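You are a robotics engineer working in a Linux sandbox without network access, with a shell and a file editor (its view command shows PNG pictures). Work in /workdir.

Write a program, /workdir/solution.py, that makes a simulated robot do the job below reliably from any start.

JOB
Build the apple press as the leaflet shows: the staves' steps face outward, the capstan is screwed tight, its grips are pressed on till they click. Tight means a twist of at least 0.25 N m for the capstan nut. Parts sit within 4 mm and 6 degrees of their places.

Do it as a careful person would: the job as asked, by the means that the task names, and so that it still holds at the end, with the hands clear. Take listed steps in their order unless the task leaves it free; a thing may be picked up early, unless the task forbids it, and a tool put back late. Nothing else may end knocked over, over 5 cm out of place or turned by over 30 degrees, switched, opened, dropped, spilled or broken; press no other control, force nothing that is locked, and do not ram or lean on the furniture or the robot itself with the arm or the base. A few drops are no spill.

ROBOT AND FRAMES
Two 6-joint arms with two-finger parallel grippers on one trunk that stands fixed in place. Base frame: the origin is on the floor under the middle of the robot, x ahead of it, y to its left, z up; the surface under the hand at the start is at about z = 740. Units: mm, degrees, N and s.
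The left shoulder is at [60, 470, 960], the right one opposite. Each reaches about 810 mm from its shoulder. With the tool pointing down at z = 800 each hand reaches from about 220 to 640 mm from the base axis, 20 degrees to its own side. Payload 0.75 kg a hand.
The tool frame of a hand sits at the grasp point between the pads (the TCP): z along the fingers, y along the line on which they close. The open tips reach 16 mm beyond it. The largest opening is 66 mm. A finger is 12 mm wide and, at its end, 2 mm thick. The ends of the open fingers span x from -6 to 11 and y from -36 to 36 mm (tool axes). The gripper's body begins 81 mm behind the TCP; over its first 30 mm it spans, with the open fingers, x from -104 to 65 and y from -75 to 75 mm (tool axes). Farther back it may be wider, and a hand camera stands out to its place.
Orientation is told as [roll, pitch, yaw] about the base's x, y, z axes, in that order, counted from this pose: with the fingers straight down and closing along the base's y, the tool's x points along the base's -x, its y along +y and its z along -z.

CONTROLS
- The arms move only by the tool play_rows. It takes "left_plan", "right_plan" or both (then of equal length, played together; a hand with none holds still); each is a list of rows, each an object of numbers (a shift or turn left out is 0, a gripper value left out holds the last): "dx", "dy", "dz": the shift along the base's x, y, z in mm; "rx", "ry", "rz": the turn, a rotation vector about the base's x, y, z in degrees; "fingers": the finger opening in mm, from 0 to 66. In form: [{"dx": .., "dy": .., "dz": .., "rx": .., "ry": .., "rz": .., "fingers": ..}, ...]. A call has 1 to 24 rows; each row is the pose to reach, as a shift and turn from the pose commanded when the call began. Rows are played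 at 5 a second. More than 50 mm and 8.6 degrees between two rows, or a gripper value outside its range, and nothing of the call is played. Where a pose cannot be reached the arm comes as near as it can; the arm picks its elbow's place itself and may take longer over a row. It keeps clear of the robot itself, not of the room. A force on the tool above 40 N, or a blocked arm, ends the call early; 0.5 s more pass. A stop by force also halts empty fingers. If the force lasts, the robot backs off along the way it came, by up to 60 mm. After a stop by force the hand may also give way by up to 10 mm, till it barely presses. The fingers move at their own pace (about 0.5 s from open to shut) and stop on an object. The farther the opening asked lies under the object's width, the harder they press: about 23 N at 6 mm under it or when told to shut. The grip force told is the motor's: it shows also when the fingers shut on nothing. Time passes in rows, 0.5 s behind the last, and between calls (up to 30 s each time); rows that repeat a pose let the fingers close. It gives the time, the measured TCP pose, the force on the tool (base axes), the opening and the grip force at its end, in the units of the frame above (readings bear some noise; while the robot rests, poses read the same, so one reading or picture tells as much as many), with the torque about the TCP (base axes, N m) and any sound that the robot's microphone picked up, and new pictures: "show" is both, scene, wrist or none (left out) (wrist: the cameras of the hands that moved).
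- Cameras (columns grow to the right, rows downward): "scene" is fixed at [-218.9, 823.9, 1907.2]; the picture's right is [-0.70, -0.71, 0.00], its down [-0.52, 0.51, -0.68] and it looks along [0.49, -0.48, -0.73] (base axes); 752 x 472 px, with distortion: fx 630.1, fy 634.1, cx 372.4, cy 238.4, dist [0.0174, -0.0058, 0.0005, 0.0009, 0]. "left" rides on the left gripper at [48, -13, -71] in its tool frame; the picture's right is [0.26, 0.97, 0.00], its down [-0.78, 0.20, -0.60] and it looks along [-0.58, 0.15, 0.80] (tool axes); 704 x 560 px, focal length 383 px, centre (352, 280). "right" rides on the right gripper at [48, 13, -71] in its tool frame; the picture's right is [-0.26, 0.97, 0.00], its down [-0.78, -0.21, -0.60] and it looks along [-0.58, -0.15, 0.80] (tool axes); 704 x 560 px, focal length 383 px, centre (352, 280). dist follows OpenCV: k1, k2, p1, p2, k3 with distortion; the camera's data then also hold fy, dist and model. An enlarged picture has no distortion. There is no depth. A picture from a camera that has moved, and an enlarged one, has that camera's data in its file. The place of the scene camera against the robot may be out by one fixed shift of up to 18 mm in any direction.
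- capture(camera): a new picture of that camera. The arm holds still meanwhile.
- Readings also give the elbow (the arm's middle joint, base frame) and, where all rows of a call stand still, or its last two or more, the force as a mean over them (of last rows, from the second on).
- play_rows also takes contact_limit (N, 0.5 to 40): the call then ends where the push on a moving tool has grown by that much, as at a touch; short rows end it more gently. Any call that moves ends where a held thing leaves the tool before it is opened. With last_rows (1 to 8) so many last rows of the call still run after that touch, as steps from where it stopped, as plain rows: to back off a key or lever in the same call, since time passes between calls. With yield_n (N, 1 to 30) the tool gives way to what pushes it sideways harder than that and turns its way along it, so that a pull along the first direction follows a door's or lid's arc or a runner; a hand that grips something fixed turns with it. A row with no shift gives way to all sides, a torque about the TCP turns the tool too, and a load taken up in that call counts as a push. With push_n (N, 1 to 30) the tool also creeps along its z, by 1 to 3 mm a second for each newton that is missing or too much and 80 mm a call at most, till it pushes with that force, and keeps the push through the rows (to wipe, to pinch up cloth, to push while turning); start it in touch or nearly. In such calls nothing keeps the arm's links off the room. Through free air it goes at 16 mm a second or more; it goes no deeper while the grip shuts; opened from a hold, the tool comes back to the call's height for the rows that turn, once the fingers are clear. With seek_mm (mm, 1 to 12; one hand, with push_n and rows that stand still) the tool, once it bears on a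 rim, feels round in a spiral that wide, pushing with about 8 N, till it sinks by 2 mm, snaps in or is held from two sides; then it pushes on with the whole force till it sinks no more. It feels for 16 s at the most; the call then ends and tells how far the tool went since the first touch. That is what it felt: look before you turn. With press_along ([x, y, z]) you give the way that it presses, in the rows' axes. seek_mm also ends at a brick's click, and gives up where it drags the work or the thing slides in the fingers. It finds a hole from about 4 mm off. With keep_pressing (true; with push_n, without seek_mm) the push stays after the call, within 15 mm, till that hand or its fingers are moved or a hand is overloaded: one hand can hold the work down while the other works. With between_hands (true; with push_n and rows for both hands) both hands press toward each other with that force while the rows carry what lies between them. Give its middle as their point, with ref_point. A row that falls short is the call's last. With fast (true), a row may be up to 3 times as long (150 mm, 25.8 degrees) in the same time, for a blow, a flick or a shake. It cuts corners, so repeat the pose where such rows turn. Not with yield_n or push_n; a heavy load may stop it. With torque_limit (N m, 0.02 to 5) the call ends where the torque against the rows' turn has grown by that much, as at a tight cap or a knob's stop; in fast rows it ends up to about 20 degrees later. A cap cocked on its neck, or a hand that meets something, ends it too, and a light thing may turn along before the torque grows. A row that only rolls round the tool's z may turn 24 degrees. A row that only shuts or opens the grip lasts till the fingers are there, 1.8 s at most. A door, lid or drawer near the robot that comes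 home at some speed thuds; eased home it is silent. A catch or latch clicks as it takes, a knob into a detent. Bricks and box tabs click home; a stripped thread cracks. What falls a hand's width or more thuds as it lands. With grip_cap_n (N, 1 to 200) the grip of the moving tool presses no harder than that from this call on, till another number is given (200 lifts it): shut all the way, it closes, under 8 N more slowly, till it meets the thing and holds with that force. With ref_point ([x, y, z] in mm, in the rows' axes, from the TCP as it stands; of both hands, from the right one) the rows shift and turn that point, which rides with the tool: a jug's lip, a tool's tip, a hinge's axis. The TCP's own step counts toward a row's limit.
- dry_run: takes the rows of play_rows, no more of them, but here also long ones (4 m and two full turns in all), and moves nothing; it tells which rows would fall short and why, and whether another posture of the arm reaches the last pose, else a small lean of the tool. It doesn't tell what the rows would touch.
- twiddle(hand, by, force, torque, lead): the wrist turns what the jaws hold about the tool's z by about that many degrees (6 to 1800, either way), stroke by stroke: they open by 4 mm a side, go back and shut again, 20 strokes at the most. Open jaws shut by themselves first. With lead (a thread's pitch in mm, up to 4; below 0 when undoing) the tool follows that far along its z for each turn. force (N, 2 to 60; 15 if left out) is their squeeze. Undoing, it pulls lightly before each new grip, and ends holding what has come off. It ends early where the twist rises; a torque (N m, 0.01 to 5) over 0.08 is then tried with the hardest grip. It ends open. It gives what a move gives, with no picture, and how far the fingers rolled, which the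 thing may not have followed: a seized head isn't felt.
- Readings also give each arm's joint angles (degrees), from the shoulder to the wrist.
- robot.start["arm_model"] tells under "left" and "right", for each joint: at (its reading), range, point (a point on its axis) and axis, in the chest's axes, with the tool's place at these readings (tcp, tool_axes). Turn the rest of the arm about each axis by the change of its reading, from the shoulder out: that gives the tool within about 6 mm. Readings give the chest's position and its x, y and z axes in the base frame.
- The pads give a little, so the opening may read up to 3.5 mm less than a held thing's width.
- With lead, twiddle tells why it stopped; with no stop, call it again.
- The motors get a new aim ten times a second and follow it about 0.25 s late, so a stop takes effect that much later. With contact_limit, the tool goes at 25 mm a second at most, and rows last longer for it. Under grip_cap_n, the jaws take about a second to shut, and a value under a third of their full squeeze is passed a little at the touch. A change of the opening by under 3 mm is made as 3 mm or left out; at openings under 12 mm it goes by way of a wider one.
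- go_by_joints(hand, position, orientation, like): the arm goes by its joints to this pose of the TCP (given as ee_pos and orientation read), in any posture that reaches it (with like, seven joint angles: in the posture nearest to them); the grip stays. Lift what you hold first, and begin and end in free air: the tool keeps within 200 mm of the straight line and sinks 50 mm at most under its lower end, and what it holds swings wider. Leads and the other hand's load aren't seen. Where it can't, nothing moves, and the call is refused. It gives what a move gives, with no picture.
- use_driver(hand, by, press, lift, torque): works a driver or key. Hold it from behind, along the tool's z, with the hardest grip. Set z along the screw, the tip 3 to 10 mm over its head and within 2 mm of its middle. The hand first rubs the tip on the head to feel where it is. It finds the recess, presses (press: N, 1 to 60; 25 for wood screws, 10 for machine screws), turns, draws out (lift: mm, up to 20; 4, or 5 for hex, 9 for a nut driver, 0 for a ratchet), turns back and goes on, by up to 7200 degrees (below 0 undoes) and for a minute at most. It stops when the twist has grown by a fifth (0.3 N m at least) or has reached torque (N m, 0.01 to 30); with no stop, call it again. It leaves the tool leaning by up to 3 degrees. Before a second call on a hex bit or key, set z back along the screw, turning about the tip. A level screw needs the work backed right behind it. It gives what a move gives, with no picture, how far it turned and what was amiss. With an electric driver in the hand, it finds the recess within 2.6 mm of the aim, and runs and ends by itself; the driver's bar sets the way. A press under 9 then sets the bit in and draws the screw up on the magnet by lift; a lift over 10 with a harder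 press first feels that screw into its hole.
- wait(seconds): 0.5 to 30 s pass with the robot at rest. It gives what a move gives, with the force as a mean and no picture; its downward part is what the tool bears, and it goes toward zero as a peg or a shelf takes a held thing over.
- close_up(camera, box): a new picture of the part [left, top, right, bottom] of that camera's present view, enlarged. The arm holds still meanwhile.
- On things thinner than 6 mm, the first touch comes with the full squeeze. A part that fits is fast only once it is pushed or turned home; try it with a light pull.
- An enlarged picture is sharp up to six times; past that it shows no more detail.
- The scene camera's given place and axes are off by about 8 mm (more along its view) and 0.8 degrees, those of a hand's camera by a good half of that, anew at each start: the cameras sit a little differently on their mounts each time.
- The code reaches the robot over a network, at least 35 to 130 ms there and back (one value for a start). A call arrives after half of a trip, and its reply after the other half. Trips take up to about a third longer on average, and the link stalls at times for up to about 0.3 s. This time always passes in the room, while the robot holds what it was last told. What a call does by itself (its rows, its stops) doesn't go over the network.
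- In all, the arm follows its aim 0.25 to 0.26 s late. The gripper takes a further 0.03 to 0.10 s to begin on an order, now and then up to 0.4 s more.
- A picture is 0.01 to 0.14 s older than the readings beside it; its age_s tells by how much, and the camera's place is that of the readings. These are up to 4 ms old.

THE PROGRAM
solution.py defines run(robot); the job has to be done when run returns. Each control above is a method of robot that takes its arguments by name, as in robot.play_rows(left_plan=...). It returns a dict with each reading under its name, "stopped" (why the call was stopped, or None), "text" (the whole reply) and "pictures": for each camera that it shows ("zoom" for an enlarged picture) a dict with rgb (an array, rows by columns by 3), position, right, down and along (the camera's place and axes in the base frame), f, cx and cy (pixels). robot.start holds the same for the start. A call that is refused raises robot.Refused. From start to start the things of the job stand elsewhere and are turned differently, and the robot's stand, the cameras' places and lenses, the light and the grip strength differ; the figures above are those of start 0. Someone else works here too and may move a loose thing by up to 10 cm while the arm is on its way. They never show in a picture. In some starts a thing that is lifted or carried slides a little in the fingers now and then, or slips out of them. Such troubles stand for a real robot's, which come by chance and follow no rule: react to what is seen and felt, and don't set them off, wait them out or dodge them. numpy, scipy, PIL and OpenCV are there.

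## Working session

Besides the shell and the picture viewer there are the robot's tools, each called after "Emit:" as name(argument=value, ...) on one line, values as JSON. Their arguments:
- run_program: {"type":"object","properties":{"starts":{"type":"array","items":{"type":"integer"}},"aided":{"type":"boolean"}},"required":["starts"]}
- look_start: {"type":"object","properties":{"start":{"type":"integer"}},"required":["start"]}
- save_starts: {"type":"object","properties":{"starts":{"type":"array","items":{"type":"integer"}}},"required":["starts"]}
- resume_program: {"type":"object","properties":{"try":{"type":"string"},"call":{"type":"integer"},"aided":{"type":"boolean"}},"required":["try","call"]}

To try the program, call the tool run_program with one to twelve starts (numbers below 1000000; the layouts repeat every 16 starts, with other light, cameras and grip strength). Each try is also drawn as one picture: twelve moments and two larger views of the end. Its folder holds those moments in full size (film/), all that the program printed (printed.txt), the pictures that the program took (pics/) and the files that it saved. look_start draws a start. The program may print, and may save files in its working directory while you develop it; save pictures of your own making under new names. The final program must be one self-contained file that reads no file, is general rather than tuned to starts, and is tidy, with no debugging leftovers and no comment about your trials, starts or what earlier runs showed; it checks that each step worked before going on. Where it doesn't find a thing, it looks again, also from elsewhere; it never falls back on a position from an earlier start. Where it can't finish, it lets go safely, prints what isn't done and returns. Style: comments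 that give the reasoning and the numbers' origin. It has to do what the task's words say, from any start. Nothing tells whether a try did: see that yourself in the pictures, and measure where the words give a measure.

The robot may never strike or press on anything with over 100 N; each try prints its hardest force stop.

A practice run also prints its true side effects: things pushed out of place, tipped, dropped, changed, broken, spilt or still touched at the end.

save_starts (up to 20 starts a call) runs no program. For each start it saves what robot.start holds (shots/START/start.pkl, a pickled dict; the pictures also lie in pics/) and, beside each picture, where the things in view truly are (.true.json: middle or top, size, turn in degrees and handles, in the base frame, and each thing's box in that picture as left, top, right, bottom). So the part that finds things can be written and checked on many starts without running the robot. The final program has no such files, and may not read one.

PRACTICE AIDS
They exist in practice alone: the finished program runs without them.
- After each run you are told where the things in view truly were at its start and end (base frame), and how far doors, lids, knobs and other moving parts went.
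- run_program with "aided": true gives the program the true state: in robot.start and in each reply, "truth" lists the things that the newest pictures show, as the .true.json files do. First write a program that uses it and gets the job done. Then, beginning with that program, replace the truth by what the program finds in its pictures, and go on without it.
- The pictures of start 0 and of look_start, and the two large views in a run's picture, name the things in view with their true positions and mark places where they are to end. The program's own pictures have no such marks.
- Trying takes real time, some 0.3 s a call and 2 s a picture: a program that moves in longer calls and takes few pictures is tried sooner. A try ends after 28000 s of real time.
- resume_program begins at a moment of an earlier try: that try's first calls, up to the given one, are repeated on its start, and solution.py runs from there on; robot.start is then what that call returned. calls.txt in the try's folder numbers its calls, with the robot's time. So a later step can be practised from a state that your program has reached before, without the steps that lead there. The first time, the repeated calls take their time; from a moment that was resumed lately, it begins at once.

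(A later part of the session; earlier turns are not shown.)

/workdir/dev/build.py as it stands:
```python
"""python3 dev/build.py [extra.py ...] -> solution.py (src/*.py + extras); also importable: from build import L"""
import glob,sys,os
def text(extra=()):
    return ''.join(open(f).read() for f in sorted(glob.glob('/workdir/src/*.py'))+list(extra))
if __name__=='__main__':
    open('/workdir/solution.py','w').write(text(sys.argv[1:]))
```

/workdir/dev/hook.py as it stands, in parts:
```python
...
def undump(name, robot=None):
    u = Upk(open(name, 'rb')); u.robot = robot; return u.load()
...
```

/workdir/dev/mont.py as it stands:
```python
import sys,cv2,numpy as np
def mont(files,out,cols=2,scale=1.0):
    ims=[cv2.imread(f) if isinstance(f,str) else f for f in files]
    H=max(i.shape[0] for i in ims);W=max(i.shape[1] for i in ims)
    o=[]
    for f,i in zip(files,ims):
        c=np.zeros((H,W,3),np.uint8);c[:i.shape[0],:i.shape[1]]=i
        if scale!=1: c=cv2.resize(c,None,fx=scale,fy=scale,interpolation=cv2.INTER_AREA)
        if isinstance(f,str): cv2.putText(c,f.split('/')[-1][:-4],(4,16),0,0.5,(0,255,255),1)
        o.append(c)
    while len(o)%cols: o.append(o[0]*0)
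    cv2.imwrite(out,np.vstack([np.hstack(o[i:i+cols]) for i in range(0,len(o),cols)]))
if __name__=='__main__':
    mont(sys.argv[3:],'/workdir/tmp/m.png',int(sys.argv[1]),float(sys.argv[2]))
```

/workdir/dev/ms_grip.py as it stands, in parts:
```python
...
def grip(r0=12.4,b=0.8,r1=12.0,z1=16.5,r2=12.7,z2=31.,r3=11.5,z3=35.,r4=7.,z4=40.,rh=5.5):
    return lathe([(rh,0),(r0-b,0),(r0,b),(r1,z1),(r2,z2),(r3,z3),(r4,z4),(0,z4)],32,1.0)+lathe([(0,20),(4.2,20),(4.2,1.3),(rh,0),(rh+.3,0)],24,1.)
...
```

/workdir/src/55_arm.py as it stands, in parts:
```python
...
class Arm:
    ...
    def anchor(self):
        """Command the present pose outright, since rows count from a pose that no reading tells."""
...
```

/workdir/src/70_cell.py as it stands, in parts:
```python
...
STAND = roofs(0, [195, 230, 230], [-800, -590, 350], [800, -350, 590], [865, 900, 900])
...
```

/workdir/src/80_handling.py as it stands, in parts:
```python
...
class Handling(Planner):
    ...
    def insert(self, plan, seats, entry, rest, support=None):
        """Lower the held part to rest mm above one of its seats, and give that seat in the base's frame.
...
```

Emit:
resume_program(try="031_start0", call=729, aided=true)

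```text
start 0: the program ran to its end; ended at 1858 s after 20 calls; force stops 1, the hardest at 40 N; side effects: none; picture: runs/034_start0/film.png
truly, at the start (base frame, mm): strainer plate middle [299.0, 220.0, 747.0], turned 135.0 degrees; pressing board middle [392.0, -161.0, 754.0], turned -76.0 degrees; spacer block middle [314.0, 22.0, 753.0], turned 87.0 degrees; spacer block middle [560.0, -266.0, 753.0], turned 31.0 degrees; thrust collar middle [512.0, -105.0, 744.0], turned 137.0 degrees; stave middle [296.0, 440.0, 798.0], turned -90.0 degrees; stave middle [296.0, 360.0, 798.0], turned -90.0 degrees; stave middle [342.0, 440.0, 798.0], turned -90.0 degrees; stave middle [342.0, 360.0, 798.0], turned -90.0 degrees; stave middle [388.0, 440.0, 798.0], turned -90.0 degrees; stave middle [388.0, 360.0, 798.0], turned -90.0 degrees; stave middle [434.0, 440.0, 798.0], turned -90.0 degrees; stave middle [434.0, 360.0, 798.0], turned -90.0 degrees; basket hoop middle [533.0, 467.0, 748.0], turned -173.0 degrees; capstan nut middle [591.0, 20.0, 757.0], turned -89.0 degrees; capstan grip middle [379.0, -309.0, 753.0], turned 144.0 degrees
truly, at the end (base frame, mm): pressing board middle [485.0, 150.0, 820.0], turned -20.0 degrees; spacer block middle [485.0, 149.0, 847.0], turned 22.0 degrees; spacer block middle [484.0, 150.0, 873.0], turned -153.0 degrees; thrust collar middle [485.0, 149.0, 890.0], turned -138.0 degrees; stave middle [485.0, 215.0, 845.0], turned -180.0 degrees; stave middle [439.0, 103.0, 844.0], turned -45.0 degrees; stave middle [485.0, 84.0, 844.0], turned 0.0 degrees; stave middle [532.0, 103.0, 844.0], turned 45.0 degrees; stave middle [532.0, 197.0, 845.0], turned 135.0 degrees; stave middle [551.0, 150.0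, 844.0], turned 90.0 degrees; stave middle [419.0, 150.0, 844.0], turned -90.0 degrees; basket hoop middle [486.0, 150.0, 889.0], turned -180.0 degrees; capstan nut middle [485.0, 150.0, 912.0], turned -147.0 degrees; capstan grip middle [435.0, 117.0, 934.0], turned -93.0 degrees; capstan grip middle [536.0, 182.0, 934.0], turned 114.0 degrees
== #729 t=0 cpu=1 try the nut again
     settle [ 0.5 -0.  -0.7]
     felt [ 0.9  1.8 -0.5] [ 0.1 -0.2  0.3 -0.4 -0.2  0.3] [0.9, 1.6, -1.7]
     felt [ 0.4  5.1 -1.6] [ 0.9  0.   0.1  0.3 -0.1 -0.2] [7.4, 1.9, -0.1]
     felt [-3.7  4.4 -0.5] [ 2.   0.1 -0.1  0.8  0.3 -0.6] [2.5, -10.4, 0.2]
     felt [-4.5  7.  -1.1] [ 2.7  0.1  0.   1.1  0.3 -0.5] [16.2, -1.9, 2.9]
     felt [-9.5  2.4  1.5] [ 3.3  0.2 -0.3  0.5  0.8  0.5] [15.6, -3.5, 0.5]
     felt [-6.7  6.8 -0.2] [ 3.3  0.1 -0.1  0.8  0.5  0. ] [10.6, -8.6, 0.2]
     felt [-10.8   1.1   2. ] [ 3.4  0.  -0.2  1.1  0.9  0.1] [10.1, -8.1, -2.9]
     felt [-7.7  4.9  1.2] [ 3.3  0.2 -0.4  0.9  0.6 -0.2] [14.2, -2.1, -0.1]
     felt [-4.7  9.5 -1.7] [ 3.3 -0.2  0.4  1.6  0.1 -0.4] [14.4, -2.6, -0.6]
     push [0. 0. 0.] [-7.0, -7.7, -2.8] [439.3 103.2 925.1] set()
    #745 wind True
checkpoint 747 
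END done 20 calls 749 cpu 1
```

```bash
cd /workdir
python3 dev/build.py dev/hook.py dev/trace.py
```

```text
(no output)
```

Emit:
run_program(starts=[1,5,8,9], aided=true)

```text
start 1: the program ran to its end; ended at 1546 s after 608 calls; force stops 0; side effects: none; picture: runs/035_start1/film.png
truly, at the start (base frame, mm): strainer plate middle [353.0, -217.0, 747.0], turned -139.0 degrees; pressing board middle [347.0, -362.0, 754.0], turned -173.0 degrees; spacer block middle [305.0, 79.0, 753.0], turned -66.0 degrees; spacer block middle [489.0, -124.0, 753.0], turned 9.0 degrees; thrust collar middle [634.0, -80.0, 744.0], turned -45.0 degrees; stave middle [296.0, 340.0, 798.0], turned -90.0 degrees; stave middle [296.0, 260.0, 798.0], turned -90.0 degrees; stave middle [342.0, 340.0, 798.0], turned -90.0 degrees; stave middle [342.0, 260.0, 798.0], turned -90.0 degrees; stave middle [388.0, 340.0, 798.0], turned -90.0 degrees; stave middle [388.0, 260.0, 798.0], turned -90.0 degrees; stave middle [434.0, 340.0, 798.0], turned -90.0 degrees; stave middle [434.0, 260.0, 798.0], turned -90.0 degrees; basket hoop middle [591.0, 371.0, 748.0], turned 53.0 degrees; capstan nut middle [590.0, -417.0, 757.0], turned -87.0 degrees; capstan grip middle [553.0, -298.0, 753.0], turned 17.0 degrees
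truly, at the end (base frame, mm): pressing board middle [485.0, 49.0, 820.0], turned 5.0 degrees; spacer block middle [485.0, 49.0, 847.0], turned -111.0 degrees; spacer block middle [484.0, 51.0, 873.0], turned -36.0 degrees; thrust collar middle [484.0, 50.0, 890.0], turned -44.0 degrees; stave middle [419.0, 50.0, 844.0], turned -90.0 degrees; stave middle [438.0, 97.0, 844.0], turned -135.0 degrees; stave middle [551.0, 50.0, 844.0], turned 90.0 degrees; stave middle [485.0, 116.0, 844.0], turned -180.0 degrees; stave middle [485.0, -16.0, 845.0], turned 0.0 degrees; stave middle [532.0, 97.0, 844.0], turned 135.0 degrees; stave middle [439.0, 3.0, 844.0], turned -45.0 degrees; stave middle [532.0, 4.0, 844.0], turned 45.0 degrees; basket hoop middle [484.0, 51.0, 889.0], turned 0.0 degrees; capstan nut middle [485.0, 50.0, 912.0], turned -138.0 degrees; capstan grip middle [440.0, 10.0, 934.0], turned -94.0 degrees; capstan grip middle [641.0, -153.0, 753.0], turned -102.0 degrees
.  -0.2 -0.1  0.4  0.2 -0.3] [0.8, -0.4, -1.6]
     felt [ 0.6 -0.8  1.7] [-0.  -0.  -0.3  0.2 -0.1 -0.6] [-0.1, -0.4, -2.2]
     felt [ 1.4 -0.9  1.4] [ 0.1 -0.2 -0.1  0.3 -0.3 -0.4] [-4.8, 2.8, -3.1]
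     felt [ 4.3 -3.1  0. ] [ 0.1 -0.3  0.   0.1 -0.6 -0.4] [-2.4, 0.4, -0.9]
     felt [ 1.8 -1.6  3.8] [-0.  -0.2 -0.5  0.5 -0.3 -0.7] [-5.5, 4.4, -3.2]
     felt [ 5.4 -4.6  0.6] [-0.  -0.2 -0.2  0.2 -0.8 -0.2] [-4.0, 3.5, 0.2]
     felt [ 7.5 -6.7  1.6] [-0.1 -0.  -0.7 -0.3 -1.  -0.1] [-5.9, 5.2, -2.2]
     felt [ 8.1 -8.1  2. ] [-0.3 -0.2 -0.7 -0.1 -1.1 -0.3] [-14.8, 13.9, -5.0]
     felt [ 7.8 -8.4  2.5] [-0.4 -0.2 -0.8 -0.  -1.2 -0.3] [-5.3, 7.7, -3.0]
     felt [ 7.8 -8.5  2.6] [-0.5 -0.1 -0.8 -0.1 -1.1 -0.4] [-16.6, 15.5, -7.1]
     felt [ 6.6 -7.4  3.5] [-0.4 -0.1 -0.9 -0.1 -1.  -0.3] [-10.4, 11.3, -3.0]
     felt [ 4.1 -5.3  5.1] [-0.5 -0.1 -1.1  0.  -0.7 -0.3] [-15.1, 14.1, -5.6]
     felt [ 6.1 -6.3  2.6] [-0.3 -0.  -0.8 -0.1 -0.9 -0.3] [-14.0, 14.2, -4.0]
     felt [  9.9 -10.1   0.5] [-0.4 -0.1 -0.7 -0.1 -1.4 -0.3] [-15.3, 14.8, -6.4]
     push [0. 0. 0.] [-3.5, 3.0, -2.8] [510.7  93.2 900.2] set()
    #573 wind True
     fit refit capstan nut 0.78/210 [ 0.2 -0.1 -0. ] [0.1 0.3 1.9]
     refit True [  0.2  -0.1 102.8] yaw 41.7 [ 0.3 -0.1]
checkpoint 576 
== #576 t=1458 cpu=65 press grip 1 on
  #576 plan capstan grip right final 1.2 w 25 at [ 573. -285.  751.] lean 8/80
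     fit <genexpr> capstan grip 0.89/132 [ 1.5 -1.1  0.6] [-0.   0.  -4.6]
     fit <genexpr> capstan grip 0.32/220 [ 6.   1.9 -0.7] [-0.   0.1 -0.6]
     fit approach capstan grip 0.87/126 [-0.  -0.1  0.1] [ 0.  -0.  -0.1]
     settle [-0.8  0.8 -0.4]
     settle [-0.6 -0.1  0. ]
    #588 taken gap 24.1
     fit check_hold capstan grip 0.88/112 [-1.  -1.  -0.9] [-0.4  1.1  0.1]
     fit refit capstan nut 0.77/158 [0.  0.2 0.4] [ 0.  -0.1 -0.2]
     refit True [  0.2   0.1 103.2] yaw 41.4 [ 0.2 -0.1]
     settle [ 0.5  0.  -0.3]
    #594 down [ 0.5 -0.3  2.4] gap 24.1
     fit refit capstan grip 0.89/131 [-0.2  0.   1.8] [ 0.2 -0.  -0. ]
     refit True [-45.  -39.7 123.3] yaw 86.4 [ 0.1 -0.3]
     settle [-0.1 -0.8  0. ]
     push [-0. -0. -8.] [-3.6, 6.7, 3.2] [441.   13.3 955.3] set()
  #605 play_rows None ['heard: snap']
     push [ -0.  -0. -14.] [3.0, -2.4, 7.4] [440.3  13.9 954.8] {'snap'}
checkpoint 606 
== #606 t=1538 cpu=67 press grip 2 on
Giving up: no grasp brings the capstan grip to its place. Not done: press grip 2 on; try the nut again
END done 18 calls 608 cpu 67

start 5: the program ran to its end; ended at 804 s after 304 calls; force stops 0; side effects: none; picture: runs/035_start5/film.png
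truly, at the start (base frame, mm): strainer plate middle [387.0, -92.0, 747.0], turned -38.0 degrees; pressing board middle [433.0, -498.0, 754.0], turned 104.0 degrees; spacer block middle [606.0, -115.0, 753.0], turned -42.0 degrees; spacer block middle [359.0, -337.0, 753.0], turned -129.0 degrees; thrust collar middle [569.0, -497.0, 744.0], turned -15.0 degrees; stave middle [346.0, 290.0, 798.0], turned -90.0 degrees; stave middle [346.0, 210.0, 798.0], turned -90.0 degrees; stave middle [392.0, 290.0, 798.0], turned -90.0 degrees; stave middle [392.0, 210.0, 798.0], turned -90.0 degrees; stave middle [438.0, 290.0, 798.0], turned -90.0 degrees; stave middle [438.0, 210.0, 798.0], turned -90.0 degrees; stave middle [484.0, 290.0, 798.0], turned -90.0 degrees; stave middle [484.0, 210.0, 798.0], turned -90.0 degrees; basket hoop middle [682.0, 227.0, 748.0], turned -17.0 degrees; capstan nut middle [559.0, -270.0, 757.0], turned 18.0 degrees; capstan grip middle [355.0, -218.0, 753.0], turned 46.0 degrees
truly, at the end (base frame, mm): strainer plate middle [535.0, -1.0, 799.0], turned 22.0 degrees; pressing board middle [535.0, -1.0, 820.0], turned -73.0 degrees; spacer block middle [534.0, 0.0, 873.0], turned -101.0 degrees; spacer block middle [534.0, -1.0, 847.0], turned 74.0 degrees; thrust collar middle [534.0, -1.0, 890.0], turned -29.0 degrees; stave middle [346.0, 290.0, 798.0], turned -90.0 degrees; stave middle [346.0, 210.0, 798.0], turned -90.0 degrees; stave middle [392.0, 290.0, 798.0], turned -90.0 degrees; stave middle [392.0, 210.0, 798.0], turned -90.0 degrees; stave middle [438.0, 290.0, 798.0], turned -90.0 degrees; stave middle [438.0, 210.0, 798.0], turned -90.0 degrees; stave middle [540.0, 384.0, 760.0], turned 58.0 degrees; stave middle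 [484.0, 210.0, 798.0], turned -90.0 degrees; basket hoop middle [682.0, 227.0, 748.0], turned -17.0 degrees; capstan nut middle [559.0, -270.0, 757.0], turned 18.0 degrees; capstan grip middle [355.0, -218.0, 753.0], turned 46.0 degrees
  740.] lean 60/60
  #279 play_rows stopped in row 5 (right hand): the arm was blocked (forearm on something outside); the commanded pose is now the measured one []
the right arm was stopped: stopped in row 5 (right hand): the arm was blocked (forearm on something outside); the commanded pose is now the measured one
    RECOVER
checkpoint 279 trouble
  #282 plan stave right final 4.3 w 40 at [ 342. -647.  740.] lean 60/60
  #283 play_rows stopped in row 6 (right hand): the arm was blocked; the commanded pose is now the measured one []
the right arm was stopped: stopped in row 6 (right hand): the arm was blocked; the commanded pose is now the measured one
    RECOVER
checkpoint 283 trouble
  #286 plan stave right final 4.3 w 40 at [ 342. -647.  740.] lean 60/60
  #287 play_rows stopped in row 5 (right hand): the arm was blocked; the commanded pose is now the measured one []
the right arm was stopped: stopped in row 5 (right hand): the arm was blocked; the commanded pose is now the measured one
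    RECOVER
checkpoint 287 trouble
  #290 plan stave right final 4.3 w 40 at [ 342. -647.  740.] lean 60/60
  #291 play_rows stopped in row 5 (right hand): the arm was blocked; the commanded pose is now the measured one []
the right arm was stopped: stopped in row 5 (right hand): the arm was blocked; the commanded pose is now the measured one
    RECOVER
checkpoint 291 trouble
  #294 plan stave right final 4.3 w 40 at [ 342. -647.  740.] lean 60/60
  #295 play_rows stopped in row 5 (right hand): the arm was blocked; the commanded pose is now the measured one []
the right arm was stopped: stopped in row 5 (right hand): the arm was blocked; the commanded pose is now the measured one
    RECOVER
checkpoint 295 trouble
  #298 plan stave right final 4.3 w 40 at [ 342. -647.  740.] lean 60/60
  #299 play_rows stopped in row 5 (right hand): the arm was blocked; the commanded pose is now the measured one []
the right arm was stopped: stopped in row 5 (right hand): the arm was blocked; the commanded pose is now the measured one
    RECOVER
checkpoint 299 trouble
Giving up: the stave couldn't be put in its place. Not done: stand stave 1 in a slot; stand stave 2 in a slot; stand stave 3 in a slot; stand stave 4 in a slot; stand stave 5 in a slot; stand stave 6 in a slot; stand stave 7 in a slot; stand stave 8 in a slot; put the hoop on the staves; put the capstan nut on; screw the capstan nut tight; press grip 1 on; press grip 2 on; try the nut again
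END done 6 calls 304 cpu 69

start 8: the program ran to its end; ended at 1813 s after 736 calls; force stops 0; side effects: none; picture: runs/035_start8/film.png
truly, at the start (base frame, mm): strainer plate middle [374.0, -238.0, 747.0], turned 117.0 degrees; pressing board middle [405.0, -445.0, 754.0], turned -90.0 degrees; spacer block middle [565.0, -256.0, 753.0], turned -136.0 degrees; spacer block middle [315.0, -415.0, 753.0], turned 178.0 degrees; thrust collar middle [601.0, -467.0, 744.0], turned -158.0 degrees; stave middle [346.0, 190.0, 798.0], turned -90.0 degrees; stave middle [346.0, 110.0, 798.0], turned -90.0 degrees; stave middle [392.0, 190.0, 798.0], turned -90.0 degrees; stave middle [392.0, 110.0, 798.0], turned -90.0 degrees; stave middle [438.0, 190.0, 798.0], turned -90.0 degrees; stave middle [438.0, 110.0, 798.0], turned -90.0 degrees; stave middle [484.0, 190.0, 798.0], turned -90.0 degrees; stave middle [484.0, 110.0, 798.0], turned -90.0 degrees; basket hoop middle [606.0, 271.0, 748.0], turned 8.0 degrees; capstan nut middle [652.0, -575.0, 757.0], turned -41.0 degrees; capstan grip middle [641.0, -168.0, 753.0], turned 164.0 degrees
truly, at the end (base frame, mm): pressing board middle [535.0, -100.0, 820.0], turned 33.0 degrees; spacer block middle [535.0, -100.0, 847.0], turned 165.0 degrees; spacer block middle [534.0, -100.0, 873.0], turned -1.0 degrees; thrust collar middle [534.0, -101.0, 890.0], turned -82.0 degrees; stave middle [582.0, -54.0, 844.0], turned 135.0 degrees; stave middle [601.0, -100.0, 844.0], turned 90.0 degrees; stave middle [535.0, -166.0, 844.0], turned 0.0 degrees; stave middle [469.0, -100.0, 844.0], turned -90.0 degrees; stave middle [581.0, -147.0, 844.0], turned 45.0 degrees; stave middle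 [488.0, -54.0, 844.0], turned -135.0 degrees; stave middle [488.0, -147.0, 844.0], turned -45.0 degrees; stave middle [535.0, -34.0, 844.0], turned 180.0 degrees; basket hoop middle [607.0, 98.0, 748.0], turned 22.0 degrees; capstan nut middle [652.0, -575.0, 757.0], turned -41.0 degrees; capstan grip middle [641.0, -168.0, 753.0], turned 164.0 degrees; capstan grip middle [551.0, -406.0, 753.0], turned 160.0 degrees
1 -0.1]
     settle [ 0.4  0.4 -0.3]
     settle [-0.7 -0.   0.2]
    #644 taken gap 3.5
     fit check_hold basket hoop 0.92/69 [-0.1  0.2 -1.8] [-0.4 -1.4 -0.2]
     settle [-0.5 -1.8 -0.2]
  #652 plan basket hoop left RELAY 22.0 w 4 at [402. 363. 738.] lean 20/20
     fit <genexpr> basket hoop 0.76/287 [ 0.1 -0.8 -0.2] [-0.1  0.2  0.2]
     fit approach basket hoop 0.80/105 [ 0.3 -0.2 -0.2] [-0.1  0.   0. ]
     settle [ 0.5 -0.1  0.1]
     settle [ 0.5 -0.2  0.3]
    #662 taken gap 3.5
     fit check_hold basket hoop 0.83/55 [-0.6  0.5 -2. ] [ 1.2  0.5 -0.3]
     settle [-1.4 -1.  -1.2]
  #671 plan basket hoop left RELAY 22.0 w 4 at [613. 109. 738.] lean 20/20
     fit <genexpr> basket hoop 0.83/267 [-0.5 -0.  -0.7] [-0.   0.1 -0. ]
     fit approach basket hoop 0.87/102 [ 0.1 -0.  -0.2] [-0.1 -0.   0.1]
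     settle [ 0.9 -1.2  3.7]
     settle [ 0.3 -0.1  0.8]
    #685 taken gap 3.5
     fit check_hold basket hoop 0.79/55 [ 0.5 -0.  -2.2] [ 0.5 -1.6 -0.2]
     settle [-0.   1.5 -1.5]
  #693 plan basket hoop left RELAY 22.0 w 4 at [403. 365. 738.] lean 20/20
     fit <genexpr> basket hoop 0.81/400 [-0.9  0.5 -0.3] [-0.1  0.2  0.3]
     fit approach basket hoop 0.83/195 [-0.3 -0.4  0.3] [-0.1  0.1  0. ]
     settle [ 0.1 -0.1 -0.1]
     settle [ 0.4 -0.9  0.3]
    #705 taken gap 3.5
  #706 play_rows stopped in row 15 (left hand): the held thing left the tool; the commanded pose is now the measured one []
the left arm was stopped: stopped in row 15 (left hand): the held thing left the tool; the commanded pose is now the measured one
    RECOVER
checkpoint 706 trouble
     fit <genexpr> basket hoop 0.70/503 [ 0.6 -0.  -0.5] [-0.6  0.2 -0.6]
    observe changed [('capstan nut', [669.0, -563.0, 739.0]), ('capstan grip', [545.0, -388.0, 751.0]), ('capstan grip', [630.0, -151.0, 751.0]), ('basket hoop', [439.0, 313.0, 738.0])] missing {}
  #713 plan basket hoop left RELAY 22.0 w 4 at [439. 313. 738.] lean 19/20
     fit <genexpr> basket hoop 0.74/447 [-2.1 -0.4  3.3] [-1.3  0.5 -0.2]
     fit approach basket hoop 0.80/193 [ 0.2 -0.1 -0.4] [-0.1  0.3  0.1]
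     settle [0.4 0.4 1.7]
     settle [-0.3 -0.1 -0.1]
    #723 taken gap 3.5
     fit check_hold basket hoop 0.82/78 [-0.1  0.1 -2.2] [-0.3  1.8  0.3]
     settle [-0.2  1.4 -1.4]
Giving up: the basket hoop couldn't be put in its place. Not done: put the hoop on the staves; put the capstan nut on; screw the capstan nut tight; press grip 1 on; press grip 2 on; try the nut again
END done 14 calls 736 cpu 125

start 9: the program ran to its end; ended at 1170 s after 435 calls; force stops 0; side effects: none; picture: runs/035_start9/film.png
truly, at the start (base frame, mm): strainer plate middle [455.0, 15.0, 747.0], turned -7.0 degrees; pressing board middle [439.0, -134.0, 754.0], turned -88.0 degrees; spacer block middle [392.0, 141.0, 753.0], turned 124.0 degrees; spacer block middle [640.0, -328.0, 753.0], turned 13.0 degrees; thrust collar middle [334.0, -172.0, 744.0], turned 130.0 degrees; stave middle [346.0, 490.0, 798.0], turned -90.0 degrees; stave middle [346.0, 410.0, 798.0], turned -90.0 degrees; stave middle [392.0, 490.0, 798.0], turned -90.0 degrees; stave middle [392.0, 410.0, 798.0], turned -90.0 degrees; stave middle [438.0, 490.0, 798.0], turned -90.0 degrees; stave middle [438.0, 410.0, 798.0], turned -90.0 degrees; stave middle [484.0, 490.0, 798.0], turned -90.0 degrees; stave middle [484.0, 410.0, 798.0], turned -90.0 degrees; basket hoop middle [692.0, 503.0, 748.0], turned -8.0 degrees; capstan nut middle [670.0, 83.0, 757.0], turned 86.0 degrees; capstan grip middle [653.0, -215.0, 753.0], turned -35.0 degrees
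truly, at the end (base frame, mm): strainer plate middle [535.0, 200.0, 799.0], turned -5.0 degrees; pressing board middle [535.0, 200.0, 820.0], turned 17.0 degrees; spacer block middle [536.0, 199.0, 847.0], turned 44.0 degrees; spacer block middle [535.0, 200.0, 873.0], turned -106.0 degrees; thrust collar middle [535.0, 200.0, 890.0], turned 114.0 degrees; stave middle [346.0, 490.0, 798.0], turned -90.0 degrees; stave middle [346.0, 410.0, 798.0], turned -90.0 degrees; stave middle [392.0, 490.0, 798.0], turned -90.0 degrees; stave middle [582.0, 153.0, 844.0], turned 45.0 degrees; stave middle [438.0, 490.0, 798.0], turned -90.0 degrees; stave middle [601.0, 200.0, 844.0], turned 90.0 degrees; stave middle [535.0, 133.0, 844.0], turned 0.0 degrees; stave middle [494.0, 410.0, 798.0], turned -90.0 degrees; basket hoop middle [692.0, 503.0, 748.0], turned -8.0 degrees; capstan nut middle [670.0, 83.0, 757.0], turned 86.0 degrees; capstan grip middle [653.0, -215.0, 753.0], turned -35.0 degrees
 [ 6.3 -2.   0.8] [ 0.   0.  -6.9]
     fit <genexpr> stave 0.37/191 [ 4.  -2.  -0.2] [0.  0.1 0.8]
     fit <genexpr> stave 0.38/189 [ 4.3 -5.9 -0.8] [0.1 0.2 0.8]
     fit <genexpr> stave 0.47/100 [ 0.4 -2.2  0. ] [ 0.  -0.1  1.2]
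     fit <genexpr> stave 0.53/94 [ 1.3 -2.7  0.1] [ 0.  -0.1  3.6]
    observe changed [('basket hoop', [697.0, 498.0, 740.0]), ('capstan nut', [671.0, 79.0, 740.0]), ('capstan grip', [667.0, -231.0, 752.0]), ('capstan grip', [834.0, 135.0, 753.0]), ('stave', [510.0, 407.0, 741.0])] missing {}
  #417 plan stave left final 0.7 w 11 at [510. 407. 741.] lean 20/20
     fit <genexpr> stave 0.12/180 [ 1.4 -2.4  1. ] [ 0.1  0.1 -1.6]
     fit <genexpr> stave 0.21/189 [-0.1 -0.2 -0.3] [ 0.   0.1 -1.7]
     fit <genexpr> stave 0.27/142 [-12.7  -2.9   0.2] [ 0.  -0.  -1.1]
     fit <genexpr> stave 0.24/141 [-6.8  1.8 -0.1] [ 0.  -0.2 -1. ]
     fit <genexpr> stave 0.21/189 [ 2.   5.6 -1.1] [ -0.1  -0.  -14.8]
     fit <genexpr> stave 0.17/179 [ 7.7  5.5 -0. ] [ -0.1   0.2 -14.8]
     fit <genexpr> stave 0.26/168 [-6.6 -6.2  1.1] [ 0.2 -0.2 -2.4]
     fit <genexpr> stave 0.34/115 [ 1.8  1.2 -0. ] [-0.   0.  -1.4]
things round the stave aren't where they were
    RECOVER
checkpoint 420 trouble
     fit <genexpr> stave 0.31/183 [-5.7  5.6 -0. ] [-0.  -0.   1.1]
     fit <genexpr> stave 0.25/187 [-2.8  9.2 -0.5] [-0.1  0.1  0.2]
     fit <genexpr> stave 0.77/100 [-3.1 -0.5 -0.1] [ 0.  -0.3  2.2]
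     fit <genexpr> stave 0.55/119 [ 0.8 -0.1  0. ] [ 0.  -0.2  2.5]
    observe changed [('basket hoop', [697.0, 498.0, 740.0]), ('capstan nut', [671.0, 79.0, 740.0]), ('capstan grip', [667.0, -231.0, 752.0]), ('capstan grip', [834.0, 135.0, 753.0]), ('stave', [506.0, 406.0, 740.0])] missing {}
  #428 plan stave left final 0.7 w 11 at [506. 406. 740.] lean 20/20
     fit <genexpr> stave 0.27/163 [-2.9 -5.9 -0.8] [ 0.1  0.  -1.3]
     fit <genexpr> stave 0.28/172 [-7.7 -4.3 -0.9] [ 0.1  0.2 -1.1]
     fit <genexpr> stave 0.34/158 [ 0.2 -0.2 -0.1] [ 0.1 -0.   1.3]
     fit <genexpr> stave 0.42/120 [-5.8 -9.4  0. ] [ 0.1 -0.1  1.4]
things round the stave aren't where they were
    RECOVER
checkpoint 431 trouble
Giving up: the stave couldn't be put in its place. Not done: stand stave 4 in a slot; stand stave 5 in a slot; stand stave 6 in a slot; stand stave 7 in a slot; stand stave 8 in a slot; put the hoop on the staves; put the capstan nut on; screw the capstan nut tight; press grip 1 on; press grip 2 on; try the nut again
END done 9 calls 435 cpu 73
```

```bash
cd /workdir; grep -v "felt\|settle" runs/035_start9/printed.txt | cut -c1-200 | sed -n 1,125p
```

```text
== #0 t=0 cpu=1 look over the table
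    observe changed [('pressing board', [439.0, -136.0, 739.0]), ('strainer plate', [455.0, 14.0, 736.0]), ('basket hoop', [697.0, 498.0, 740.0]), ('capstan nut', [671.0, 79.0, 740.0]), ('spacer block
checkpoint 56 
== #56 t=168 cpu=12 put the strainer plate on the spindle
  #56 plan strainer plate left RELAY 5.7 w 28 at [455.  14. 736.] lean 10/10
     fit <genexpr> strainer plate 0.79/206 [ 2.1 -2.   0.8] [ 0.1 -0.2 -0. ]
     fit approach strainer plate 0.74/173 [-0.5 -0.4  1. ] [ 0.  -0.1 -0. ]
    #67 taken gap 28.0
     fit check_hold strainer plate 0.69/155 [-0.1  0.1  1. ] [ 0.3  0.5 -0.4]
  #76 plan strainer plate left final 2.0 w 28 at [476. 685. 740.] lean 40/40
     fit <genexpr> strainer plate 0.73/169 [-0.1  0.9  0.5] [ 0.4  0.  -0. ]
     fit approach strainer plate 0.75/154 [ 0.   0.1 -0. ] [ 0.1 -0.1 -0. ]
    #84 taken gap 28.0
     fit check_hold strainer plate 0.68/162 [-0.4  1.4 -0.2] [0.5 0.3 0.5]
     fit sight_base base 0.81/5 [-0. -0. -0.] [-0. -0. -0.]
    #96 down [ 0.1 -0.9  3.2] gap 28.0
     fit refit strainer plate 0.00/0 [0. 0. 0.] [0. 0. 0.]
     refit False [0. 0. 0.] yaw 0.0 [0. 0.]
     fit refit strainer plate 0.74/136 [-0.2 -1.2 -0.4] [-0.3  0.   0. ]
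     refit True [-0.2 -1.2 -0.4] yaw 0.0 [0.  0.3]
checkpoint 101 
== #101 t=296 cpu=19 put the pressing board on the spindle
  #101 plan pressing board left final 3.2 w 40 at [ 439. -136.  739.] lean 50/50
     fit <genexpr> pressing board 0.78/293 [-1.   0.8 -2. ] [ 0.  -0.1 -0. ]
     fit approach pressing board 0.79/237 [0.  0.1 0.1] [-0.  -0.1 -0. ]
    #111 taken gap 39.2
     fit check_hold pressing board 0.85/238 [ 0.3  0.3 -0.2] [ 0.2 -0.2 -0.9]
     fit sight_base base 0.42/38 [-0.1 -0.1  0.1] [0. 0. 0.]
    #122 down [-0.9  0.   0.2] gap 39.2
     fit refit pressing board 0.77/234 [-0.6 -0.  -2.2] [ 0.1 -0.3 -0. ]
     refit True [-0.6 -0.  11.8] yaw 105.0 [-0.3 -0.1]
checkpoint 125 
== #125 t=367 cpu=23 put the spacer block on the spindle
  #125 plan spacer block left final 0.7 w 52 at [394. 140. 740.] lean 20/20
     fit <genexpr> spacer block 0.85/186 [ 0.1  0.6 -0.1] [ 0. -0. -0.]
     fit approach spacer block 0.85/188 [0.  0.2 0.2] [-0. -0. -0.]
    #134 taken gap 49.6
     fit check_hold spacer block 0.85/170 [ 0.1 -0.2 -0.2] [-0.2  0.1  0.1]
     fit sight_base base 0.69/101 [-0.  -0.8  0.2] [-0. -0.  0.]
    #141 down [ 1.9 -1.9  5.2] gap 48.8
     fit refit spacer block 0.65/82 [ 1.  -0.7  0.5] [0.4 1.2 0. ]
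     refit True [ 1.  -0.7 42.5] yaw -75.0 [ 1.2 -0.3]
checkpoint 144 
== #144 t=416 cpu=25 put the spacer block on the spindle
  #144 plan spacer block right RELAY 2.8 w 52 at [ 637. -331.  740.] lean 20/20
     fit <genexpr> spacer block 0.89/182 [ 1.  -1.3 -1.4] [ 0.1  0.2 -0. ]
     fit approach spacer block 0.92/182 [ 0.1 -0.1 -0.1] [ 0.1  0.  -0. ]
    #155 taken gap 50.4
     fit check_hold spacer block 0.88/172 [0.4 0.9 1. ] [ 0.1 -0.2 -0.4]
  #162 plan spacer block left final 1.0 w 52 at [344. -92. 740.] lean 30/30
     fit <genexpr> spacer block 0.86/180 [-1.3 -0.4 -2.1] [ 0.4  0.1 -0. ]
     fit approach spacer block 0.88/170 [ 0.2 -0.  -0. ] [ 0.1  0.  -0. ]
    #174 taken gap 50.8
     fit check_hold spacer block 0.78/171 [0.3 0.4 0.5] [ 0.2  0.2 -0.6]
     fit sight_base base 0.76/96 [ 0.3 -0.1  0.2] [ 0. -0. -0.]
    #182 down [0.6 0.3 2.9] gap 50.8
     fit refit spacer block 0.74/107 [ 0.2  0.6 -0.4] [-0.2 -0.1 -0. ]
     refit True [ 0.2  0.6 67.6] yaw -120.0 [-0.1  0.2]
checkpoint 185 
== #185 t=524 cpu=28 put the thrust collar on the spindle
  #185 plan thrust collar left final 3.5 w 38 at [ 333. -174.  740.] lean 40/40
     fit <genexpr> thrust collar 0.93/114 [ 1.4  0.3 -2.7] [0.2 0.1 0. ]
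     fit approach thrust collar 0.92/113 [ 0.1  0.1 -0.1] [0.1 0.  0. ]
    #194 taken gap 36.4
     fit check_hold thrust collar 0.95/104 [ 0.2  0.5 -0.6] [-0.  -0.  -0.1]
     fit sight_base base 0.50/71 [ 0.1 -0.1  0.1] [-0.  0. -0.]
    #204 down [ 0.5 -0.3  2.1] gap 36.4
     fit refit thrust collar 0.89/78 [ 0.3 -0.5  0.1] [0.4 0.2 0. ]
     refit True [ 0.3 -0.5 94.1] yaw -15.0 [ 0.2 -0.4]
checkpoint 207 
== #207 t=573 cpu=30 stand stave 1 in a slot
  #207 plan stave left final 1.1 w 40 at [394. 407. 746.] lean 30/30
     fit <genexpr> stave 0.81/99 [ 1.8  0.9 -0. ] [0.1 0.1 0. ]
     fit <genexpr> stave 0.56/109 [ 1.8  1.  -0.2] [ 0.1 -0.  -0.3]
     fit approach stave 0.70/64 [0.1 0.3 0.3] [-0.1  0.1  0. ]
    #216 taken gap 38.8
     fit check_hold stave 0.86/64 [-0.1  0.5 -0.1] [ 0.1 -0.3 -0.1]
     fit sight_base base 0.69/161 [-0.3 -0.4 -0.4] [ 0.  -0.1  0. ]
    #223 down [0.  0.1 1.7] gap 38.8
     fit refit stave 0.95/68 [-0.3  0.2 -0.6] [ 0.  -0.2  0.1]
     refit True [ 46.3 -46.4  -0.6] yaw -44.9 [-0.2 -0. ]
checkpoint 226 
== #226 t=619 cpu=34 stand stave 2 in a slot
  #226 plan stave left final 1.3 w 11 at [440. 407. 746.] lean 40/40
     fit <genexpr> stave 0.74/113 [1.  0.3 0.3] [ 0.   0.  -0.1]
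     fit <genexpr> stave 0.52/112 [ 0.5 -2.1 -0.4] [-0.  -0.2 -0.1]
     fit approach stave 0.73/112 [-0.1  0.1 -0.2] [ 0.2 -0.1  0.2]
    #236 taken gap 10.0
     fit check_hold stave 0.91/94 [-1.  -5.  -0.7] [-3.4  0.8 -0.4]
     fit sight_base base 0.81/147 [ 0.4  0.1 -0.4] [-0.   0.1  0. ]
     fit check_hold stave 0.93/93 [-0.1 -1.  -0.2] [-0.4  0.   0. ]
     fit sight_base base 0.80/154 [0.  0.1 0. ] [-0.  0.  0.]
    #249 down [1.6 0.5 4.3] gap 9.6
     fit refit stave 0.96/103 [0.2 0.5 0.3] [-0.1  0.1  0.2]
     refit True [66.1  0.5  0.3] yaw 0.2 [0.1 0.1]
checkpoint 252 
== #252 t=682 cpu=38 stand stave 3 in a slot
  #252 plan stave left final 0.7 w 11 at [487. 487. 746.] lean 30/30
     fit <genexpr> stave 0.70/72 [1.7 0.6 0.5] [-0.   0.1  0. ]
     fit <genexpr> stave 0.50/65 [-0.1  3.  -0.2] [-0.1  0.1  0.4]
     fit approach stave 0.69/75 [-0.1  0.1  0.2] [-0.  -0.  -0.1]
    #261 taken gap 10.0
     fit check_hold stave 0.74/91 [ 0.7  0.7 -0.1] [ 0.5 -0.2 -0.1]
     fit sight_base base 0.64/114 [-0.8 -0.3 -0.4] [ 0.1 -0.1  0. ]
    #272 down [-0.3 -1.2  0.4] gap 10.0
     fit refit stave 0.65/75 [-0.3 -0.5 -0.5] [-0.  -0.4  0.1]
     refit True [ -0.3 -66.4  -0.5] yaw -89.9 [-0.4  0. ]
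checkpoint 275 
== #275 t=737 cpu=43 stand stave 4 in a slot
  #275 plan stave left final 0.7 w 11 at [486. 407. 746.] lean 20/20
     fit <genexpr> stave 0.72/157 [1.7 0.5 0.8] [ 0.  -0.1 -0.1]
     fit <genexpr> stave 0.45/161 [ 2.1 -0.5 -1.8] [ 0.1 -0.1  0.2]
     fit approach stave 0.26/127 [ 2.7 -0.  -1.1] [0.  0.6 0.1]
the stave has moved
    RECOVER
checkpoint 281 trouble
  #283 plan stave left final 0.7 w 11 at [488. 407. 747.] lean 20/20
     fit <genexpr> stave 0.20/159 [-10.7  -3.8  -0.5] [ 0.1 -0.1  4.3]
     fit <genexpr> stave 0.24/148 [-6.8 -7.5 -0.8] [ 0.2  0.  -0.2]
     fit <genexpr> stave 0.36/147 [-13.7  -8.   -0.8] [ 0.1 -0.3 -8.5]
     fit <genexpr> stave 0.39/145 [-10.7  -3.3  -0.1] [ 0.1 -0.2  0.2]
     fit <genexpr> stave 0.40/107 [-9.7  2.1  0. ] [-0.  -0.1  3. ]
     fit <genexpr> stave 0.40/98 [-5.7  1.2  0.1] [ 0.  -0.  15.1]
things round the stave aren't where they were
    RECOVER
```

```bash
cd /workdir; grep -v "felt\|settle" runs/035_start5/printed.txt | cut -c1-220 | sed -n '/stand stave 1 in/,$p' | head -60
```

```text
== #183 t=485 cpu=26 stand stave 1 in a slot
  #183 plan stave left RELAY 5.4 w 11 at [481. 292. 745.] lean 0/0
     fit <genexpr> stave 0.55/125 [-0.  -0.3  0.5] [-0.   0.2  0.3]
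     fit <genexpr> stave 0.36/119 [-0.1 -0.4 -0.1] [-0.   0.1  1.8]
     fit approach stave 0.65/118 [ 0.6 -0.1  0.1] [-0.  -0.4 -0.1]
    #196 taken gap 9.9
     fit check_hold stave 0.72/121 [-0.8  0.5 -0. ] [ 0.4  0.  -0. ]
  #203 plan stave left final 3.6 w 40 at [471. 383. 740.] lean 60/60
     fit <genexpr> stave 0.70/163 [-2.8  0.3  0.2] [-0.1  0.  -0. ]
     fit <genexpr> stave 0.52/184 [-2.7  0.5 -2.1] [-0.2  0.   0.5]
     fit approach stave 0.77/112 [-0.  -0.2  0.3] [-0.2  0.   0. ]
  #214 play_rows stopped in row 8 (left hand): the held thing left the tool; the commanded pose is now the measured one []
the left arm was stopped: stopped in row 8 (left hand): the held thing left the tool; the commanded pose is now the measured one
    RECOVER
checkpoint 214 trouble
     fit <genexpr> stave 0.07/189 [ 0.3 -0.1  0. ] [ 0.  -0.  -2.1]
     fit <genexpr> stave 0.11/191 [-0.5  1.4 -0.1] [-0. -0. -3.]
     fit <genexpr> stave 0.18/189 [-1.  -5.9  0.4] [ 0.1 -0.  -4.1]
     fit <genexpr> stave 0.12/175 [-1.2  5.5 -0.4] [-0.1 -0.  -5.5]
     fit <genexpr> stave 0.10/191 [ 5.7 -7.2 -0.1] [0.1 0.1 4.8]
     fit <genexpr> stave 0.09/191 [ 1.4 -1.6 -0. ] [ 0.   0.  -3.2]
     fit <genexpr> stave 0.20/134 [-5.8 -4.9  0.3] [ 0.1 -0.1  6.3]
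     fit <genexpr> stave 0.09/189 [ 5.3  5.6 -0.3] [-0.1  0.1  4.1]
     fit <genexpr> stave 0.09/188 [ 0.7  3.6 -0.1] [-0.1  0.   2.7]
     fit <genexpr> stave 0.09/189 [-0.8 -7.2  0.4] [ 0.1 -0.   2.2]
     fit <genexpr> stave 0.08/182 [ -6.8 -21.1   0.2] [ 0.3 -0.1  8.6]
     fit <genexpr> stave 0.17/189 [ -6.4 -22.8   0. ] [ 0.2 -0.1 -0.8]
     fit <genexpr> stave 0.17/185 [-11.7   1.6   0.1] [-0.  -0.2  1.7]
     fit <genexpr> stave 0.21/187 [-1.1  0.8 -0.1] [-0.   0.   1.9]
     fit <genexpr> stave 0.16/191 [-5.7  0.5  0.1] [-0.  -0.1  1.5]
     fit <genexpr> stave 0.21/189 [-1.2  1.2 -0.2] [-0.   0.   1.3]
     fit <genexpr> stave 0.51/186 [ 0.3  2.1 -0. ] [-1.1 -0.1 -5.4]
     fit <genexpr> stave 0.33/175 [ 0.1  2.9 -0. ] [-0.4 -0.1 -5.1]
    observe changed [('basket hoop', [680.0, 230.0, 739.0]), ('capstan nut', [561.0, -268.0, 739.0]), ('capstan grip', [631.0, -444.0, 751.0]), ('capstan grip', [346.0, -228.0, 751.0]), ('stave', [390.0, -646.0, 740.0])]
  #256 plan stave right final 4.2 w 40 at [ 390. -646.  740.] lean 61/60
     fit <genexpr> stave 0.21/134 [ 0.1 -0.  -0.7] [-0.3  0.   0. ]
     fit <genexpr> stave 0.16/189 [10.4 -1.7  0. ] [-0.1  0.2  0. ]
     fit <genexpr> stave 0.15/124 [ 0.8 -6.5  0.4] [ 0.1  0.  -6.6]
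     fit <genexpr> stave 0.25/117 [-2.2 -5.3  0.4] [ 0.1 -0.  -6.8]
     fit <genexpr> stave 0.14/175 [-0.6 -6.5  0.5] [ 0.1 -0.  -5.3]
     fit <genexpr> stave 0.17/175 [  1.4 -17.3   1.2] [ 0.3  0.1 -6.3]
     fit <genexpr> stave 0.23/99 [-1.7  6.2  0. ] [ 0.2 -0.  10.5]
     fit <genexpr> stave 0.20/114 [-8.3  5.9 -0.8] [ 0.  -0.1 10.6]
things round the stave aren't where they were
    RECOVER
checkpoint 260 trouble
     fit <genexpr> capstan grip 0.29/236 [ 2.7 -0.9  0.4] [0.  0.  1.1]
     fit <genexpr> capstan grip 0.31/134 [-0.6  0.6 -0.1] [0.  0.  3.8]
     fit <genexpr> capstan grip 0.27/231 [7.3 6.7 0.2] [-0.  0.  7.]
     fit <genexpr> capstan grip 0.28/134 [1.1 0.5 0.1] [0. 0. 4.]
     fit <genexpr> capstan grip 0.20/218 [ 1.6 -1.9  0.2] [ 0.  -0.   0.8]
     fit <genexpr> capstan grip 0.20/138 [ 1.5 -0.5  0.1] [0.  0.  3.6]
     fit <genexpr> capstan grip 0.32/109 [ 1.1 -1.9  0.2] [0.  0.  1.3]
     fit <genexpr> capstan grip 0.41/62 [ 1.1 -0.4  0.1] [0.  0.  3.6]
     fit <genexpr> stave 0.18/92 [ -2.6 -15.8   1.1] [ 0.3 -0.   1.5]
     fit <genexpr> stave 0.12/134 [-0.1 -4.1  0.3] [0.1 0.  1.5]
     fit <genexpr> stave 0.11/148 [-0.7 -3.6  0.2] [ 0.1 -0.   1.2]
     fit <genexpr> stave 0.14/134 [-0.3 -5.   0.3] [ 0.1 -0.   1.5]
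     fit <genexpr> stave 0.15/128 [  0.6 -16.1   1. ] [0.3 0.  0.7]
     fit <genexpr> stave 0.10/176 [ 1.2  1.7 -0.1] [-0.   0.   1.3]
```

```bash
cd /workdir; ls runs/035_start9/pics | sed -n '1,400p' | tr '\n' ' ' | cut -c1-1500; echo; python3 - <<'E'
import sys; sys.path.insert(0,'/workdir/dev')
from lib import *
for run,lo,hi in (('035_start9',275,286),('035_start5',205,222)):
    L=undump(f'/workdir/runs/{run}/log.pkl')
    for e in L:
        if lo<=e['n']<=hi:
            r=e['r']; print(e['n'],e['name'],r.get('time'),r.get('left_ee_pos'),r.get('left_finger_gap'),r.get('left_contact_force'),r.get('heard'),[(t['centre'],t['yaw'],t['tilt']) for t in r.get('truth',[]) if t['name']=='stave' and t['centre'][0]>470 and t['centre'][1]>300])
E
```

```text
000_left.json 000_left.png 000_right.json 000_right.png 000_scene.json 000_scene.png 008_left.json 008_left.png 012_left.json 012_left.png 016_left.json 016_left.png 021_left.json 021_left.png 025_left.json 025_left.png 028_left.json 028_left.png 030_left.json 030_left.png 037_right.json 037_right.png 041_right.json 041_right.png 049_right.json 049_right.png 052_right.json 052_right.png 054_right.json 054_right.png 057_right.json 057_right.png 059_right.json 059_right.png 062_right.json 062_right.png 067_left.json 067_left.png 074_right.json 074_right.png 077_right.json 077_right.png 084_left.json 084_left.png 086_left.json 086_left.png 096_left.json 096_left.png 104_left.json 104_left.png 106_left.json 106_left.png 116_left.json 116_left.png 128_left.json 128_left.png 131_left.json 131_left.png 136_left.json 136_left.png 138_left.json 138_left.png 147_left.json 147_left.png 158_left.json 158_left.png 162_left.json 162_left.png 164_left.json 164_left.png 172_left.json 172_left.png 180_left.json 180_left.png 185_right.json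 185_right.png 187_right.json 187_right.png 195_right.json 195_right.png 205_left.json 205_left.png 207_left.json 207_left.png 216_left.json 216_left.png 225_left.json 225_left.png 228_left.json 228_left.png 230_left.json 230_left.png 239_left.json 239_left.png 249_left.json 249_left.png 252_left.json 252_left.png 254_left.json 254_left.png 263_left.json 263_left.png 269_left.json 269_left.png 273_left.json 273_left.png 275_left.json 275_left.png 284_left.jso

275 capture None None None None None [([484.0, 410.0, 798.0], -90.0, 0)]
276 play_rows 744.6 [571.5, 178.5, 1017.1] 66.0 [2.8, -1.5, 3.4] None [([484.0, 410.0, 798.0], -90.0, 0)]
277 play_rows 750.1 [539.1, 333.0, 919.7] 66.0 [1.5, -1.4, 3.4] None [([484.0, 410.0, 798.0], -90.0, 0)]
278 play_rows 754.5 [502.5, 398.4, 861.6] 66.0 [-0.6, -0.4, -2.0] None [([484.0, 410.0, 798.0], -90.0, 0)]
279 capture None None None None None [([484.0, 410.0, 798.0], -90.0, 0)]
280 play_rows 758.0 [486.2, 400.0, 868.7] 27.2 [3.4, -0.4, -2.3] None [([494.0, 410.0, 798.0], -90.0, 12)]
281 capture None None None None None [([494.0, 410.0, 798.0], -90.0, 12)]
282 play_rows 759.6 [486.2, 399.9, 868.8] 27.2 [0.9, -0.2, -0.3] None [([494.0, 410.0, 798.0], -90.0, 12)]
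283 play_rows 762.4 [485.0, 399.2, 918.2] 27.2 [0.9, 0.2, -1.4] None [([494.0, 410.0, 798.0], -90.0, 12)]
284 play_rows 764.9 [488.8, 398.9, 879.2] 66.0 [-0.8, 0.6, -1.7] None [([494.0, 410.0, 798.0], -90.0, 12)]
285 capture None None None None None [([494.0, 410.0, 798.0], -90.0, 12)]
286 play_rows 767.3 [489.2, 398.8, 879.3] 66.0 [7.1, -1.7, 0.1] None [([494.0, 410.0, 798.0], -90.0, 12)]
205 play_rows 543.0 [495.7, 414.5, 872.0] 66.0 [-1.8, -0.3, -1.4] None [([471.0, 381.0, 792.0], 2.0, 0)]
206 capture None None None None None [([471.0, 381.0, 792.0], 2.0, 0)]
207 play_rows 546.4 [470.2, 394.4, 875.4] 56.1 [-1.9, -0.6, -1.1] None [([471.0, 381.0, 792.0], 2.0, 0)]
208 capture None None None None None [([471.0, 381.0, 792.0], 2.0, 0)]
209 play_rows 548.6 [469.4, 394.4, 852.1] 56.1 [-0.7, -0.1, -0.8] None [([471.0, 381.0, 792.0], 2.0, 0)]
210 play_rows 550.2 [471.0, 394.9, 852.5] 56.1 [5.4, 1.5, -2.7] None [([471.0, 381.0, 792.0], 2.0, 0)]
211 play_rows 552.2 [469.7, 394.6, 843.9] 56.1 [-4.0, -0.9, -0.6] None [([471.0, 381.0, 792.0], 2.0, 0)]
212 play_rows 553.8 [470.6, 394.9, 843.9] 56.1 [-0.3, -0.3, -0.3] None [([471.0, 381.0, 792.0], 2.0, 0)]
213 play_rows 555.4 [470.6, 395.0, 843.9] 38.8 [-0.8, 0.1, -0.2] None []
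214 play_rows 557.9 [470.1, 395.1, 879.8] 0.0 [-2.9, -1.6, -0.5] None [([540.0, 384.0, 760.0], 58.0, 90)]
215 go_by_joints 558.7 [470.1, 395.1, 879.9] 0.0 [2.4, -0.1, -2.7] None [([540.0, 384.0, 760.0], 58.0, 90)]
216 play_rows 559.9 [470.1, 395.1, 879.9] 0.0 [1.6, -0.1, -1.6] None [([540.0, 384.0, 760.0], 58.0, 90)]
217 play_rows 562.7 [469.9, 395.4, 929.4] 0.0 [7.7, 2.6, -0.8] None [([540.0, 384.0, 760.0], 58.0, 90)]
218 play_rows 567.7 [444.9, 563.0, 1061.2] 66.0 [3.9, 2.4, 1.0] None [([540.0, 384.0, 760.0], 58.0, 90)]
219 capture None None None None None [([540.0, 384.0, 760.0], 58.0, 90)]
220 play_rows 573.7 [381.4, 430.6, 1065.4] 66.0 [1.1, 1.4, -1.4] None [([540.0, 384.0, 760.0], 58.0, 90)]
221 capture None None None None None [([540.0, 384.0, 760.0], 58.0, 90)]
222 play_rows 579.2 [512.3, 540.8, 1040.3] 66.0 [-1.0, -0.2, -1.9] None [([540.0, 384.0, 760.0], 58.0, 90)]
```

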